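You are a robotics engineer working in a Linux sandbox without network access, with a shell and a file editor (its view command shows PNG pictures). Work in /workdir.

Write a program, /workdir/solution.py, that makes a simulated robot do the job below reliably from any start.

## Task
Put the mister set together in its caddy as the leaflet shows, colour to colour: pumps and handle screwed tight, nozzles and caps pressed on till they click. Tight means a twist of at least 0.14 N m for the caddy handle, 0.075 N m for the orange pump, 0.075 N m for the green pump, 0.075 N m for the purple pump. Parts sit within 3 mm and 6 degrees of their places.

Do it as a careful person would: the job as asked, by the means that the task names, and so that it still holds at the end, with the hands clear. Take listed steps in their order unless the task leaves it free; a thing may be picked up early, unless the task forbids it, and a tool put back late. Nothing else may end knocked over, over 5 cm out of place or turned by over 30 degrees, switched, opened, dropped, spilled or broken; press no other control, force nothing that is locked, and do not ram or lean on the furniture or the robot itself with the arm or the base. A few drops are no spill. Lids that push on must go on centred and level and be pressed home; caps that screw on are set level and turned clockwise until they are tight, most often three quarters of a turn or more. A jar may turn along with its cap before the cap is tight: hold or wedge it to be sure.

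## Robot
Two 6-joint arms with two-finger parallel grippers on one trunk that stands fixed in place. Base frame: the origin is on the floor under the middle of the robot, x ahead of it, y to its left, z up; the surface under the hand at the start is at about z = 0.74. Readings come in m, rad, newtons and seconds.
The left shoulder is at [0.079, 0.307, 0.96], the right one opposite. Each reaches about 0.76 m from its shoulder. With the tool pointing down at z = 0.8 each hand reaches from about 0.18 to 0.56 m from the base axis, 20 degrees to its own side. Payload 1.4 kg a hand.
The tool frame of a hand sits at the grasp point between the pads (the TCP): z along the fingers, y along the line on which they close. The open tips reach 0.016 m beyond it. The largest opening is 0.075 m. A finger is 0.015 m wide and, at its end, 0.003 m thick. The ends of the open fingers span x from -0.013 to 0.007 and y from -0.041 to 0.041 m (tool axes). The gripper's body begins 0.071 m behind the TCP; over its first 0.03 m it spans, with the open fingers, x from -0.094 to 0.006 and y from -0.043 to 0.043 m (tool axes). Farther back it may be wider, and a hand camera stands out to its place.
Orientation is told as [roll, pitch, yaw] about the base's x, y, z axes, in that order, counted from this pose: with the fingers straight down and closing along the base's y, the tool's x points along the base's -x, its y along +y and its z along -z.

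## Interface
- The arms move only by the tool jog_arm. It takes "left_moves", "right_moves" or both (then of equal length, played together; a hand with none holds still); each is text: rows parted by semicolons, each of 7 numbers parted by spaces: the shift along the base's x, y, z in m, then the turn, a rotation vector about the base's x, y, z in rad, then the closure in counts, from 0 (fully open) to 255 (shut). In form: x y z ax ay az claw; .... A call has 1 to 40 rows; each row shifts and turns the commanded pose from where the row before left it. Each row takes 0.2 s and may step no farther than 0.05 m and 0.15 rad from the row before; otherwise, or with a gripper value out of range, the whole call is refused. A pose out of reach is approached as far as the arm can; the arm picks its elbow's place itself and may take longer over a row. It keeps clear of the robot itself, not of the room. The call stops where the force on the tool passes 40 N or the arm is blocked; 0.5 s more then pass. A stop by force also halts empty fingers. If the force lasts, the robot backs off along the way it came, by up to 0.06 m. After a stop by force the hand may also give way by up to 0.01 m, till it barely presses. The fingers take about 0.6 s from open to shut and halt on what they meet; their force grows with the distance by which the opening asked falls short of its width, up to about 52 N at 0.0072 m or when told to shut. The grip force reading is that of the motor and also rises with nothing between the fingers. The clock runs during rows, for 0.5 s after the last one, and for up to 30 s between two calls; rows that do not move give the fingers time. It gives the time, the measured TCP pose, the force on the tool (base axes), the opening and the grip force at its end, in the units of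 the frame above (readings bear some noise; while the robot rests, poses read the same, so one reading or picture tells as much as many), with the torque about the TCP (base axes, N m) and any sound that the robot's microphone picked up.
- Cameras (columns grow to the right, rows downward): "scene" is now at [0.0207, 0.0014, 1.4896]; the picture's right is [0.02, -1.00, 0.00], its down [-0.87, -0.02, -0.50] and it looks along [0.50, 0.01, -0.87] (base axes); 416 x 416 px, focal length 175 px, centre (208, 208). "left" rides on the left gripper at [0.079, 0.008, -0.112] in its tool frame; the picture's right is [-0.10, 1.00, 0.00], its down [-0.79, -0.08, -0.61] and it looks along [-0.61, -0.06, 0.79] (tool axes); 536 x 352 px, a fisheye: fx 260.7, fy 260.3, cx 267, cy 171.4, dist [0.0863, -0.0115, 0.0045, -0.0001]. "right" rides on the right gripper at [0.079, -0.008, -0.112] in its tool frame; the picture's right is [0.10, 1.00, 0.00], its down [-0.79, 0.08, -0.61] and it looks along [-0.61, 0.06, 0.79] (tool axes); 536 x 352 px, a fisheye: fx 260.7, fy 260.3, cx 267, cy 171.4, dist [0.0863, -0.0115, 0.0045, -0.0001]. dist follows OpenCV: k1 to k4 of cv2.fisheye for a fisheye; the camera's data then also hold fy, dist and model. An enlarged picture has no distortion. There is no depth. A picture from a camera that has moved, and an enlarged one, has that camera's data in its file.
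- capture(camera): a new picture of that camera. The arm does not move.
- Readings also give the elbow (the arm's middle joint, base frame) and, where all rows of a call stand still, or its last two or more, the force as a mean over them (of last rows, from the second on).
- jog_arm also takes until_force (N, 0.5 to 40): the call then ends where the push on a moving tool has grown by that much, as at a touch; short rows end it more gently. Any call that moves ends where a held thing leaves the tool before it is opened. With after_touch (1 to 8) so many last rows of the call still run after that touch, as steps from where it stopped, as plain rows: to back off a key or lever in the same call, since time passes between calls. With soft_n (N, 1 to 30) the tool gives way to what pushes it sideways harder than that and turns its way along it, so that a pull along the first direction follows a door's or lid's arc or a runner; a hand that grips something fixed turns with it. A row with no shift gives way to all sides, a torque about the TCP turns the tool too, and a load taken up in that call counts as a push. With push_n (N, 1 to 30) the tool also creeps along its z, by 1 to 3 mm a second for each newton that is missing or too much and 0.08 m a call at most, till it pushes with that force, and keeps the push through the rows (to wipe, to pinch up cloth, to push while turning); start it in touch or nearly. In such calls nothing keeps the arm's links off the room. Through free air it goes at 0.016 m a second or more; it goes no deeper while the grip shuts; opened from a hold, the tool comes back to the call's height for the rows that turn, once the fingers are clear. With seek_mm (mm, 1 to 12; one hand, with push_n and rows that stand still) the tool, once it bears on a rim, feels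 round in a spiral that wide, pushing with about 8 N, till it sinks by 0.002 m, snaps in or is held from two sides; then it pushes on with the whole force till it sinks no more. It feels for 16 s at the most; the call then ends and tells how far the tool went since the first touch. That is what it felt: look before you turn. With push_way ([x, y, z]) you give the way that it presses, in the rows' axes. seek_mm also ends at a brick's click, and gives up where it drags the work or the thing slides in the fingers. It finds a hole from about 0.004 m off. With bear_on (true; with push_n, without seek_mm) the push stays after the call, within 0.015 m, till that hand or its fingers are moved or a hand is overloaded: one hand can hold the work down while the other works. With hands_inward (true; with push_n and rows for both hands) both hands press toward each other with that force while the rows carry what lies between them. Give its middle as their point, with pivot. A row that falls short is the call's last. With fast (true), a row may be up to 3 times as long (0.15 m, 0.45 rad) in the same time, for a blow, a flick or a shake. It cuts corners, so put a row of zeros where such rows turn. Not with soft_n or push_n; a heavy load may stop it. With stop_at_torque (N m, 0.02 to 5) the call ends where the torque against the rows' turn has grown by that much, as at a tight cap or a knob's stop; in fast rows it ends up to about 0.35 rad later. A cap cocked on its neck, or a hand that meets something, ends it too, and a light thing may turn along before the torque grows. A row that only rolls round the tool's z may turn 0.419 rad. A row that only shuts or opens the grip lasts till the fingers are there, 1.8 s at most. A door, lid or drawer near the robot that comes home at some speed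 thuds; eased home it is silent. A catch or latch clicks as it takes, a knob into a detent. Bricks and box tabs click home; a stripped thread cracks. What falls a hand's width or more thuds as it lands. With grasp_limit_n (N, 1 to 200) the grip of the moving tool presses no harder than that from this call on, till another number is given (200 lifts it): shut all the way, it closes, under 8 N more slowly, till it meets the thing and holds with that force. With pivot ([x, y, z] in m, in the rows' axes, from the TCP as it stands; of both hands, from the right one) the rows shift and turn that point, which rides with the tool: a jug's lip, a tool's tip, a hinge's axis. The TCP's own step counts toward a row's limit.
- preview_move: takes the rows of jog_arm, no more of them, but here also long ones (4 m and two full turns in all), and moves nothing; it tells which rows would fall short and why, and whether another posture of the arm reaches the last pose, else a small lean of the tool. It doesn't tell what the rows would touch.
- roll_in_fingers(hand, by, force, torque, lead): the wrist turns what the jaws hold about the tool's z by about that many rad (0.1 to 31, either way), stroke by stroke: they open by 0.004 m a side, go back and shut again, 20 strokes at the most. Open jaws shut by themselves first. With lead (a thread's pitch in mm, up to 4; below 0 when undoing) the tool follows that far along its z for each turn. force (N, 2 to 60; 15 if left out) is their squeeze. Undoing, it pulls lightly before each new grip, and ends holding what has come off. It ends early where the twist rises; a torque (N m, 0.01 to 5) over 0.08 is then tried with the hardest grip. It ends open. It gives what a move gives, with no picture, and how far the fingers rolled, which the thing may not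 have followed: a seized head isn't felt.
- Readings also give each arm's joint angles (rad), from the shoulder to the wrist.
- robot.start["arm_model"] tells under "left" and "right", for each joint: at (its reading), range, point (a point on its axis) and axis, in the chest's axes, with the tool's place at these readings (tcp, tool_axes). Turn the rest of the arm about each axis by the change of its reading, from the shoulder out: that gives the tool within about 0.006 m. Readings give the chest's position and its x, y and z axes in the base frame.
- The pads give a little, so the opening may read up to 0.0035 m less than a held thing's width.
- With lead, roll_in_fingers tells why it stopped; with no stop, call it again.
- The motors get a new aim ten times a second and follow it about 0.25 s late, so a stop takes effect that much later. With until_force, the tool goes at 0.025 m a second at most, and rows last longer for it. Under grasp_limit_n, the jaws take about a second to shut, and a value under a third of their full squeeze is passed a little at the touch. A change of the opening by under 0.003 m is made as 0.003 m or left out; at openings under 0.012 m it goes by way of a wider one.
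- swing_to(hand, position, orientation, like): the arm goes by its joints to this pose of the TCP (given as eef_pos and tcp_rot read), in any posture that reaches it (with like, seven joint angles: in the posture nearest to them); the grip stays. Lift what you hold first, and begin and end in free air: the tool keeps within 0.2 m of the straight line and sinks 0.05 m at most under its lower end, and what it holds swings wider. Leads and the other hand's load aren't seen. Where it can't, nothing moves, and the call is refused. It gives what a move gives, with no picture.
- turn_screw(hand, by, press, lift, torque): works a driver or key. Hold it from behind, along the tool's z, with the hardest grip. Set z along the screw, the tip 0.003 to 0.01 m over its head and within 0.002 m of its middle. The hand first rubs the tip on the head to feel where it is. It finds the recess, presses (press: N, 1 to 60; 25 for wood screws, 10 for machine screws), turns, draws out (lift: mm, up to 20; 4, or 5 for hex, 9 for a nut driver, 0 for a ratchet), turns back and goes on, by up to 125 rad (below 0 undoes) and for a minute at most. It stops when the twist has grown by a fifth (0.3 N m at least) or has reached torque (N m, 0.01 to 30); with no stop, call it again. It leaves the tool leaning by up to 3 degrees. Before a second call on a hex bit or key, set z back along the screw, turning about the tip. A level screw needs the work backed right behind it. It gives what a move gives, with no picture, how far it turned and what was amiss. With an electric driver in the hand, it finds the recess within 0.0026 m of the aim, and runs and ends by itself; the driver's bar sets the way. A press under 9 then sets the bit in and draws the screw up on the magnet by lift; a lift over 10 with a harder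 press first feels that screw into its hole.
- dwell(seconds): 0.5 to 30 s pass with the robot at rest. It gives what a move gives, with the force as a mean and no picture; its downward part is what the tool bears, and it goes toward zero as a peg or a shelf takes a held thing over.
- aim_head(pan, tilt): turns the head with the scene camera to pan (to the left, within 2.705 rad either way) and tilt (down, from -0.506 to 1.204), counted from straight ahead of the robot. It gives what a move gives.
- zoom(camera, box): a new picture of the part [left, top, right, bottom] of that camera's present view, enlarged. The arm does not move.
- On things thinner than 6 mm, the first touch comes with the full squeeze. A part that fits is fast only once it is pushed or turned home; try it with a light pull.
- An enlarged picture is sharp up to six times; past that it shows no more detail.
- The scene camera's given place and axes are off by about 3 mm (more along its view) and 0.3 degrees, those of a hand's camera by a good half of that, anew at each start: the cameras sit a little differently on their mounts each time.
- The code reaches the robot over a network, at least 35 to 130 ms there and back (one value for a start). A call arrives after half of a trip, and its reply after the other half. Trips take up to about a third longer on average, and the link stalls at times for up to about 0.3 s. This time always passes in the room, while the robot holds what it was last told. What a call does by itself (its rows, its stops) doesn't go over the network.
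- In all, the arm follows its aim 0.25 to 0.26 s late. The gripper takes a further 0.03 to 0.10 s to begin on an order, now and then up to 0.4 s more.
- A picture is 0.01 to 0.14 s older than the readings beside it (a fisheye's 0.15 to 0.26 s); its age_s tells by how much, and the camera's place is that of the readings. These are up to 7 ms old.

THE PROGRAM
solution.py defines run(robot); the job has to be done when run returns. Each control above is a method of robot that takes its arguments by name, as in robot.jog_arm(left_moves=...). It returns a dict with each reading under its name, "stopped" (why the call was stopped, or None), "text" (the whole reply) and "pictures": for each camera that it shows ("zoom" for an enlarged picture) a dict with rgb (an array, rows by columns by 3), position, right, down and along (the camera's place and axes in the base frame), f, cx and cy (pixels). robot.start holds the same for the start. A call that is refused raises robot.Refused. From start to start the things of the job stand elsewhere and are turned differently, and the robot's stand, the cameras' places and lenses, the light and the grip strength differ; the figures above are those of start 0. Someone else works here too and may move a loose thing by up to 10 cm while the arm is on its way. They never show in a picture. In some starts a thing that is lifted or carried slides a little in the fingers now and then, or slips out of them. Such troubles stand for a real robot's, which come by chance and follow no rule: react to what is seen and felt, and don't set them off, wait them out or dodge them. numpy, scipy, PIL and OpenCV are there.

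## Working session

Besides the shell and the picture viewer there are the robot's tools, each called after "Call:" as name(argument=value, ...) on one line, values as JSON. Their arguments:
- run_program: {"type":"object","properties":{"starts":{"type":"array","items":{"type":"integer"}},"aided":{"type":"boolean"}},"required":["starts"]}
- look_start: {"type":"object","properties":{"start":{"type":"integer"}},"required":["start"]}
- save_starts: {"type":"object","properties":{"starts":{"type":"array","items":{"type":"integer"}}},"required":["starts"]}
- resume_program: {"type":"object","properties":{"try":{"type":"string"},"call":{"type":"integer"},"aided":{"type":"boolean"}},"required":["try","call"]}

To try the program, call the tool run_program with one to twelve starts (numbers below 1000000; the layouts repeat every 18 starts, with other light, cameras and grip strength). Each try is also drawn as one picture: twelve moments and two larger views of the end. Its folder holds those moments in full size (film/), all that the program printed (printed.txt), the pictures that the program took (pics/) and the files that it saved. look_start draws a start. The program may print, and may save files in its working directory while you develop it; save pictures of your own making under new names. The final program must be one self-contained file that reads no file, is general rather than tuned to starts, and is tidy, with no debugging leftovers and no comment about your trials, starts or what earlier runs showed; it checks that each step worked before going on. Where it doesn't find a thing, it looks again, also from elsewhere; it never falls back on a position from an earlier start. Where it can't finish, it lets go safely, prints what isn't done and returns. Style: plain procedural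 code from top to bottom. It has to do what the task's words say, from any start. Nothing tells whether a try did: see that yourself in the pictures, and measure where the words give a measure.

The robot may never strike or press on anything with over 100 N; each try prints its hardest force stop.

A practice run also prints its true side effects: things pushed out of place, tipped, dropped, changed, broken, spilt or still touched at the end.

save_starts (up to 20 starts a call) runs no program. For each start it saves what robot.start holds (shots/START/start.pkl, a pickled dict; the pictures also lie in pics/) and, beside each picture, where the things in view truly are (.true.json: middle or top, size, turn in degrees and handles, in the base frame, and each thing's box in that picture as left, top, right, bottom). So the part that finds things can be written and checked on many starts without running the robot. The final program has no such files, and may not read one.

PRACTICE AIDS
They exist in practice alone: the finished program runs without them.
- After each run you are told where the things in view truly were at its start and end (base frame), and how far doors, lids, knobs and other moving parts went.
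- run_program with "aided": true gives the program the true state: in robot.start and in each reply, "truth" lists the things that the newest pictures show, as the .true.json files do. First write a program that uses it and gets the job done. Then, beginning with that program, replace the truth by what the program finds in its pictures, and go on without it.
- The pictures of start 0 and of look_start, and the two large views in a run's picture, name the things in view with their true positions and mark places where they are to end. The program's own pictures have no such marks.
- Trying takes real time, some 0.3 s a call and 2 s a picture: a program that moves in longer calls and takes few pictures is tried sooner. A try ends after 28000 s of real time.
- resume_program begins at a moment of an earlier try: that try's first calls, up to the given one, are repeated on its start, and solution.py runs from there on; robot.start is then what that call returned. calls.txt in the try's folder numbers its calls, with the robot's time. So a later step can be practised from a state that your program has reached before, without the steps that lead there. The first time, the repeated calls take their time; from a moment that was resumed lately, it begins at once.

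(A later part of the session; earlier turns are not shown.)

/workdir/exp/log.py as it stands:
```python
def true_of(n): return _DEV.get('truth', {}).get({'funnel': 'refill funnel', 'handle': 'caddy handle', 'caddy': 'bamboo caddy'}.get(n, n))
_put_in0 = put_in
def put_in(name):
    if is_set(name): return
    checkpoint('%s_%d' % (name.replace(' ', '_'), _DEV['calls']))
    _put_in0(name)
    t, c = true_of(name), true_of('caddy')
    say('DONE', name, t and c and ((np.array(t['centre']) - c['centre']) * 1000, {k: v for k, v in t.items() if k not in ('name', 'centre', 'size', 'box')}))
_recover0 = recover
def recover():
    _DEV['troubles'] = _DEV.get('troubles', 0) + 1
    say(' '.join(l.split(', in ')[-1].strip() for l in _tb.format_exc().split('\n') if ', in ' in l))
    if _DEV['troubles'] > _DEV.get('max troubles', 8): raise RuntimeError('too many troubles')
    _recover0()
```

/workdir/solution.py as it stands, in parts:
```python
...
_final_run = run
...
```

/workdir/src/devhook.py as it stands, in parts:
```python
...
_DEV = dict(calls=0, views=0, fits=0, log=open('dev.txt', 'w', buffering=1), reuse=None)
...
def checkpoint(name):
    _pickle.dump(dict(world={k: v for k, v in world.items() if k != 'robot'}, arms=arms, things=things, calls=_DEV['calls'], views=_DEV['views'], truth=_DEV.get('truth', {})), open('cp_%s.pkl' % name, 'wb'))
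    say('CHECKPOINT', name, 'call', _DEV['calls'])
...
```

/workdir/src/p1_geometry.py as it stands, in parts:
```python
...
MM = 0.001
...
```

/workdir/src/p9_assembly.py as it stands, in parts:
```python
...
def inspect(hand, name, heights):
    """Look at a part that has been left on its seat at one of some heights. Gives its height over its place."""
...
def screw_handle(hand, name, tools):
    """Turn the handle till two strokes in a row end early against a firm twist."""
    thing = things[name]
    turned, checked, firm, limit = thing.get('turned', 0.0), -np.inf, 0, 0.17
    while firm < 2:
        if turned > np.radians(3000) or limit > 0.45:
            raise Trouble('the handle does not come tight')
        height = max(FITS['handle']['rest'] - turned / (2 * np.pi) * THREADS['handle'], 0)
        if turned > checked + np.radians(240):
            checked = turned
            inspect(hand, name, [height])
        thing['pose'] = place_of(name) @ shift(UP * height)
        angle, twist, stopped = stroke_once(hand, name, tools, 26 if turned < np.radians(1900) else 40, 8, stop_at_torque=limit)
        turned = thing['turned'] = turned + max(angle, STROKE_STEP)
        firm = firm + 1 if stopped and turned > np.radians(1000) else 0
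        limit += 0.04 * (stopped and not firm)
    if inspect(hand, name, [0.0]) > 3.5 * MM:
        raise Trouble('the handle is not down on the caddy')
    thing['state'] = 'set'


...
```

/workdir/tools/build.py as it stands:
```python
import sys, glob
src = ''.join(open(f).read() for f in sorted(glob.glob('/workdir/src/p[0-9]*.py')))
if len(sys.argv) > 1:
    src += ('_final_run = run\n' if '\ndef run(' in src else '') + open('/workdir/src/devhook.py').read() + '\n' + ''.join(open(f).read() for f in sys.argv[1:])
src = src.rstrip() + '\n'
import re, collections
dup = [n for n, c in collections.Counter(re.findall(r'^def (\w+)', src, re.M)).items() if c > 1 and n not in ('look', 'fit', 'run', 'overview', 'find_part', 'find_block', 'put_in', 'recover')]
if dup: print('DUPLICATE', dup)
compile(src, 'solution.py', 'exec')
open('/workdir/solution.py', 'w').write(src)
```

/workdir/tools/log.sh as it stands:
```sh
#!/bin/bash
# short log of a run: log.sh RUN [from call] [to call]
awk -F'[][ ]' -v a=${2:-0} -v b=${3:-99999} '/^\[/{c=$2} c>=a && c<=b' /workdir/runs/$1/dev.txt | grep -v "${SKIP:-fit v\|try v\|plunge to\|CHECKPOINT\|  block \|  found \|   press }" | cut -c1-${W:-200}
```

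```bash
cd /workdir && SKIP='CHECKPOINT' W=230 tools/log.sh 038_start40
```

```text
[819 1486s]  plan handle left lean 10 grasp 0.1 onward 13.5
[824 1504s]   fit v134 l handle 0.96 n131 [-0.5 -0.9  0.2] [-0.2 -0.  -0. ]
[830 1511s]   fit v135 l handle 0.96 n139 [-0.1 -0.1  0.1] [-0.1  0.  -0. ]
[830 1511s]  put: direct inf, resting 0.1 + 13.4 [367.95  81.91 741.58]
[833 1520s]   fit v136 l handle 0.99 n139 [-0.  0.  0.] [ 0. -0. -0.]
[840 1530s]   fit v137 l handle 0.98 n132 [-0.2 -0.2 -0.4] [-0. -0.  0.]
[840 1530s]  plan handle right lean 30 grasp 0.8 onward 2.6
[845 1545s]   fit v138 r handle 0.99 n142 [ 1. -3.  0.] [-0.1 -0.1  0. ]
[851 1554s]   fit v139 r handle 0.97 n146 [-0.4  0.2  0.7] [ 0.1 -0.2 -0. ]
[854 1559s]   fit v140 r handle 0.97 n105 [-0.2  0.   0.1] [-0.  -0.1  0. ]
[854 1559s]   fit v140 r caddy 1.00 n57 [ 0.3 -1.3 -0.2] [-0.  -0.  -0.6]
[854 1559s]   attempt handle 0
[855 1562s]    plunge to 25.6 miss [-2.03 -0.81  0.72] trim [0. 0. 0.]
[856 1564s]    plunge to 18.6 miss [-0.52 -0.17 -1.17] trim [ 2.03  0.81 -0.72]
[857 1564s]   fit v141 r handle 0.92 n114 [-0.1  0.   0. ] [-0. -0.  0.]
[857 1564s]   fit v141 r caddy 1.00 n79 [-0.5  0.6 -0.4] [-0.  -0.   0.1]
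[858 1567s]    plunge to 16.8 miss [-0.45  0.27  1.06] trim [2.45 0.95 0.21]
[859 1569s]    plunge to 16.8 miss [0.18 0.67 1.13] trim [ 2.67  0.82 -0.32]
[860 1572s]    plunge to 16.8 miss [0.18 0.41 0.24] trim [ 2.58  0.48 -0.89]
[861 1575s]    plunge to 6.3 miss [-0.59 -0.14  6.39] trim [ 2.49  0.28 -1.01]
[861 1575s]   attempt handle 1
[862 1577s]    plunge to 18.6 miss [-0.69 -0.23 -1.2 ] trim [ 2.49  0.28 -1.01]
[863 1577s]   fit v142 r handle 0.94 n115 [-0.1 -0.   0. ] [0.  0.2 0. ]
[863 1577s]   fit v142 r caddy 1.00 n77 [ 0.7 -0.1  0. ] [-0. -0.  0.]
[864 1580s]    plunge to 16.8 miss [-0.44 -0.89 -0.54] trim [ 2.7   0.35 -0.65]
[865 1582s]    plunge to 16.8 miss [-0.33 -0.75 -1.29] trim [ 2.92  0.79 -0.38]
[866 1584s]    plunge to 16.8 miss [ 0.78 -0.12  0.32] trim [3.08 1.17 0.27]
[867 1587s]    plunge to 16.8 miss [-1.17 -1.35 -2.6 ] trim [2.69 1.23 0.11]
[868 1589s]    plunge to 16.8 miss [1.75 0.09 3.52] trim [3.28 1.9  1.41]
[869 1592s]    plunge to 6.3 miss [-0.07  0.29 -0.57] trim [ 2.4   1.86 -0.35]
[875 1598s]   fit v143 r caddy 1.00 n73 [-0.9 -0.4  0.3] [-0.  -0.   0.4]
[875 1598s]   fit v143 r handle 0.90 n134 [ 0.1 -0.9  1.7] [-0.2  0.  -0. ]
[875 1598s]   fit v143 r handle 0.90 n134 [ 0.  -0.6 -5.6] [-0.5 -0.  -0. ]
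[875 1598s]   inspect handle off [ 0.06 -0.88  5.65] tilt 0.3 share 0.90
[875 1598s]  strokes handle right lean 50 sweep 108 cost 2.4
[879 1603s]   fit v144 r caddy 1.00 n18 [ 0.1  0.3 -0.1] [0.  0.  0.1]
[879 1603s]   fit v144 r handle 1.00 n86 [-0.  -0.2  0.2] [0.1 0.2 0. ]
[879 1603s]   inspect handle off [-0.03 -0.16  5.86] tilt 0.2 share 1.00
[881 1605s]   fit v145 r caddy 1.00 n46 [ 1.   0.  -0.5] [0. 0. 0.]
[881 1605s]   fit v145 r handle 0.94 n112 [ 0.1 -0.2  1.9] [-0.1 -0.2  0. ]
[881 1605s]   inspect handle off [ 0.15 -0.25  5.92] tilt 0.2 share 0.94
[885 1614s]    stroke grip 26 push 8: turned 107 twist 0.103 None at [ 0.69 -1.08 -2.58] F [-0.9, -3.1, 6.8]
[892 1630s]    stroke grip 26 push 8: turned 108 twist 0.077 None at [ 0.26 -0.71 -2.67] F [-2.3, -3.7, 6.6]
[899 1645s]    stroke grip 26 push 8: turned 107 twist 0.111 None at [ 0.3  -0.61 -1.98] F [-2.2, -4.0, 8.0]
[903 1653s]   fit v146 r caddy 1.00 n50 [-1.1 -0.2 -0.2] [0. 0. 0.]
[903 1653s]   fit v146 r handle 0.94 n117 [ 0.3 -0.4  2.6] [-0.2 -0.6  0. ]
[903 1653s]   inspect handle off [ 0.27 -0.41  5.7 ] tilt 0.6 share 0.94
[907 1661s]    stroke grip 26 push 8: turned 108 twist 0.078 None at [-0.47  0.35 -3.76] F [-1.9, -3.2, 8.2]
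[914 1677s]    stroke grip 26 push 8: turned 107 twist 0.080 None at [-1.68  0.77 -3.21] F [-3.1, -4.0, 7.5]
[921 1692s]    stroke grip 26 push 8: turned 108 twist 0.088 None at [ 0.8  -0.17 -2.28] F [-3.0, -4.0, 8.0]
[925 1700s]   fit v147 r caddy 0.98 n51 [-0.2  0.1  0.2] [-0.  -0.  -0.1]
[925 1700s]   fit v147 r handle 0.94 n114 [ 0.2 -0.3  2.3] [-0.3 -0.7 -0. ]
[925 1700s]   inspect handle off [ 0.19 -0.29  4.52] tilt 0.8 share 0.94
[929 1708s]    stroke grip 26 push 8: turned 107 twist 0.089 None at [-2.    0.85 -2.37] F [-2.0, -2.8, 8.0]
[936 1724s]    stroke grip 26 push 8: turned 108 twist 0.087 None at [-0.    0.39 -3.23] F [-2.8, -3.3, 6.9]
[943 1740s]    stroke grip 26 push 8: turned 107 twist 0.033 None at [-1.29  0.84 -3.55] F [-3.6, -3.4, 7.0]
[947 1747s]   fit v148 r caddy 1.00 n53 [ 0.5  0.1 -0. ] [0. 0. 0.]
[947 1747s]   fit v148 r handle 0.93 n117 [ 0.3 -0.3  2.4] [-0.3 -0.6  0. ]
[947 1747s]   inspect handle off [ 0.31 -0.31  3.73] tilt 0.7 share 0.93
[951 1756s]    stroke grip 26 push 8: turned 107 twist 0.070 None at [ 0.2  -0.07 -2.31] F [-1.9, -2.6, 6.9]
[958 1771s]    stroke grip 26 push 8: turned 107 twist 0.091 None at [-0.52  0.51 -0.81] F [-5.0, -3.8, 8.3]
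[965 1789s]    stroke grip 26 push 8: turned 107 twist 0.084 None at [ 0.01 -0.02 -1.64] F [-3.1, -3.2, 7.1]
[969 1796s]   fit v149 r caddy 1.00 n53 [-0.1 -1.   0.6] [-0.  -0.   0.1]
[969 1796s]   fit v149 r handle 0.95 n116 [ 0.4 -0.1  2.3] [-0.4 -0.5  0. ]
[969 1796s]   inspect handle off [ 0.36 -0.06  2.76] tilt 0.7 share 0.95
[973 1805s]    stroke grip 26 push 8: turned 107 twist 0.043 None at [-1.79  0.21 -3.74] F [-3.4, -2.5, 7.7]
[980 1816s]   ROBOT jog_arm ['stopped in row 6 (right hand): the torque grew by the amount asked; the commanded pose is now the measured one']
[981 1819s]    stroke grip 26 push 8: turned 27 twist -0.196 stopped in row 6 (right hand): the torque grew by the amount asked; the commanded pose is now the measured one at [-0.14 -1.32 -0.16] F [-1.2, -0.1, -0.1]
[988 1828s]   ROBOT jog_arm ['stopped in row 4 (right hand): the torque grew by the amount asked; the commanded pose is now the measured one']
[989 1830s]    stroke grip 26 push 8: turned 14 twist -0.145 stopped in row 4 (right hand): the torque grew by the amount asked; the commanded pose is now the measured one at [1.12 1.98 0.7 ] F [-2.5, -0.7, -0.7]
[993 1834s]   fit v150 r caddy 1.00 n54 [0.9 0.  0.2] [-0.  -0.   0.3]
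[993 1834s]   fit v150 r handle 0.95 n118 [ 0.3 -0.3  2.5] [-0.5 -0.7 -0. ]
[993 1834s]   inspect handle off [ 0.29 -0.27  2.46] tilt 0.9 share 0.95
[995 1837s] DONE handle (array([ 0.,  0., 81.]), {'yaw': 170.0, 'tilt': 0, 'foot_top_z': [0.769, 0.913]})
[996 1843s] END cpu 15
```

View /workdir/runs/038_start40/film.png

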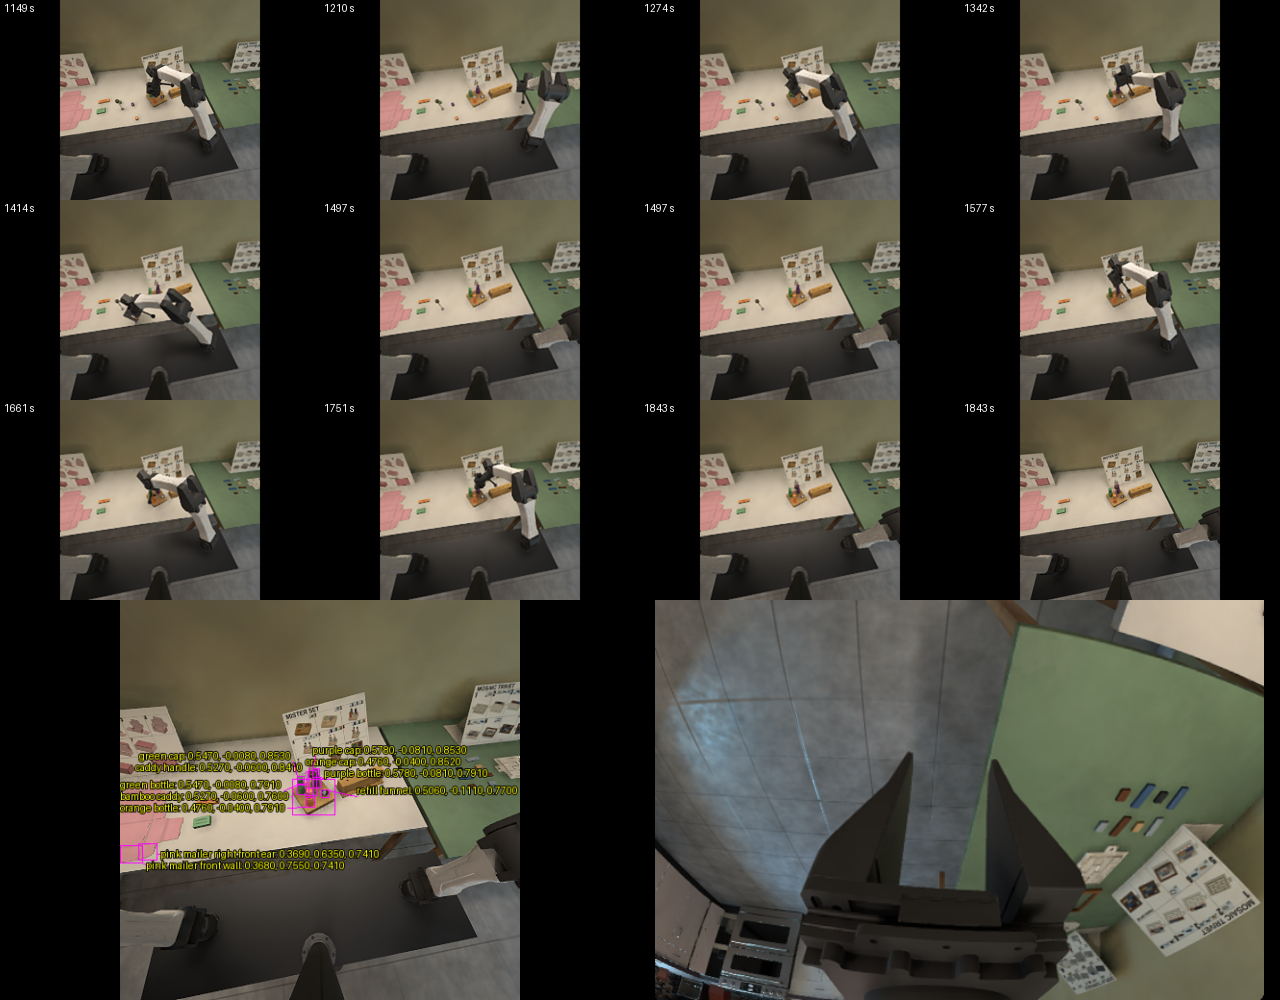

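```bash
cd /workdir && python3 - <<'E'
p='src/p9_assembly.py'; s=open(p).read()
s=s.replace("8, stop_at_torque=limit)","8,\n                                            stop_at_torque=limit + 0.05 * firm)")
s=s.replace("if inspect(hand, name, [0.0]) > 3.5 * MM:","if inspect(hand, name, [0.0]) > 4 * MM:")
open(p,'w').write(s)
E
cat > exp/full.py <<'E'
_get_ready0 = get_ready
def get_ready():
    _get_ready0(); checkpoint('ready')
def experiment(robot):
    _DEV['max troubles'] = 6
    _final_run(robot)
E
sed -i "s/'put_in', 'recover')/'put_in', 'recover', 'get_ready')/" tools/build.py; python3 tools/build.py exp/log.py exp/full.py
```

```text
(no output)
```

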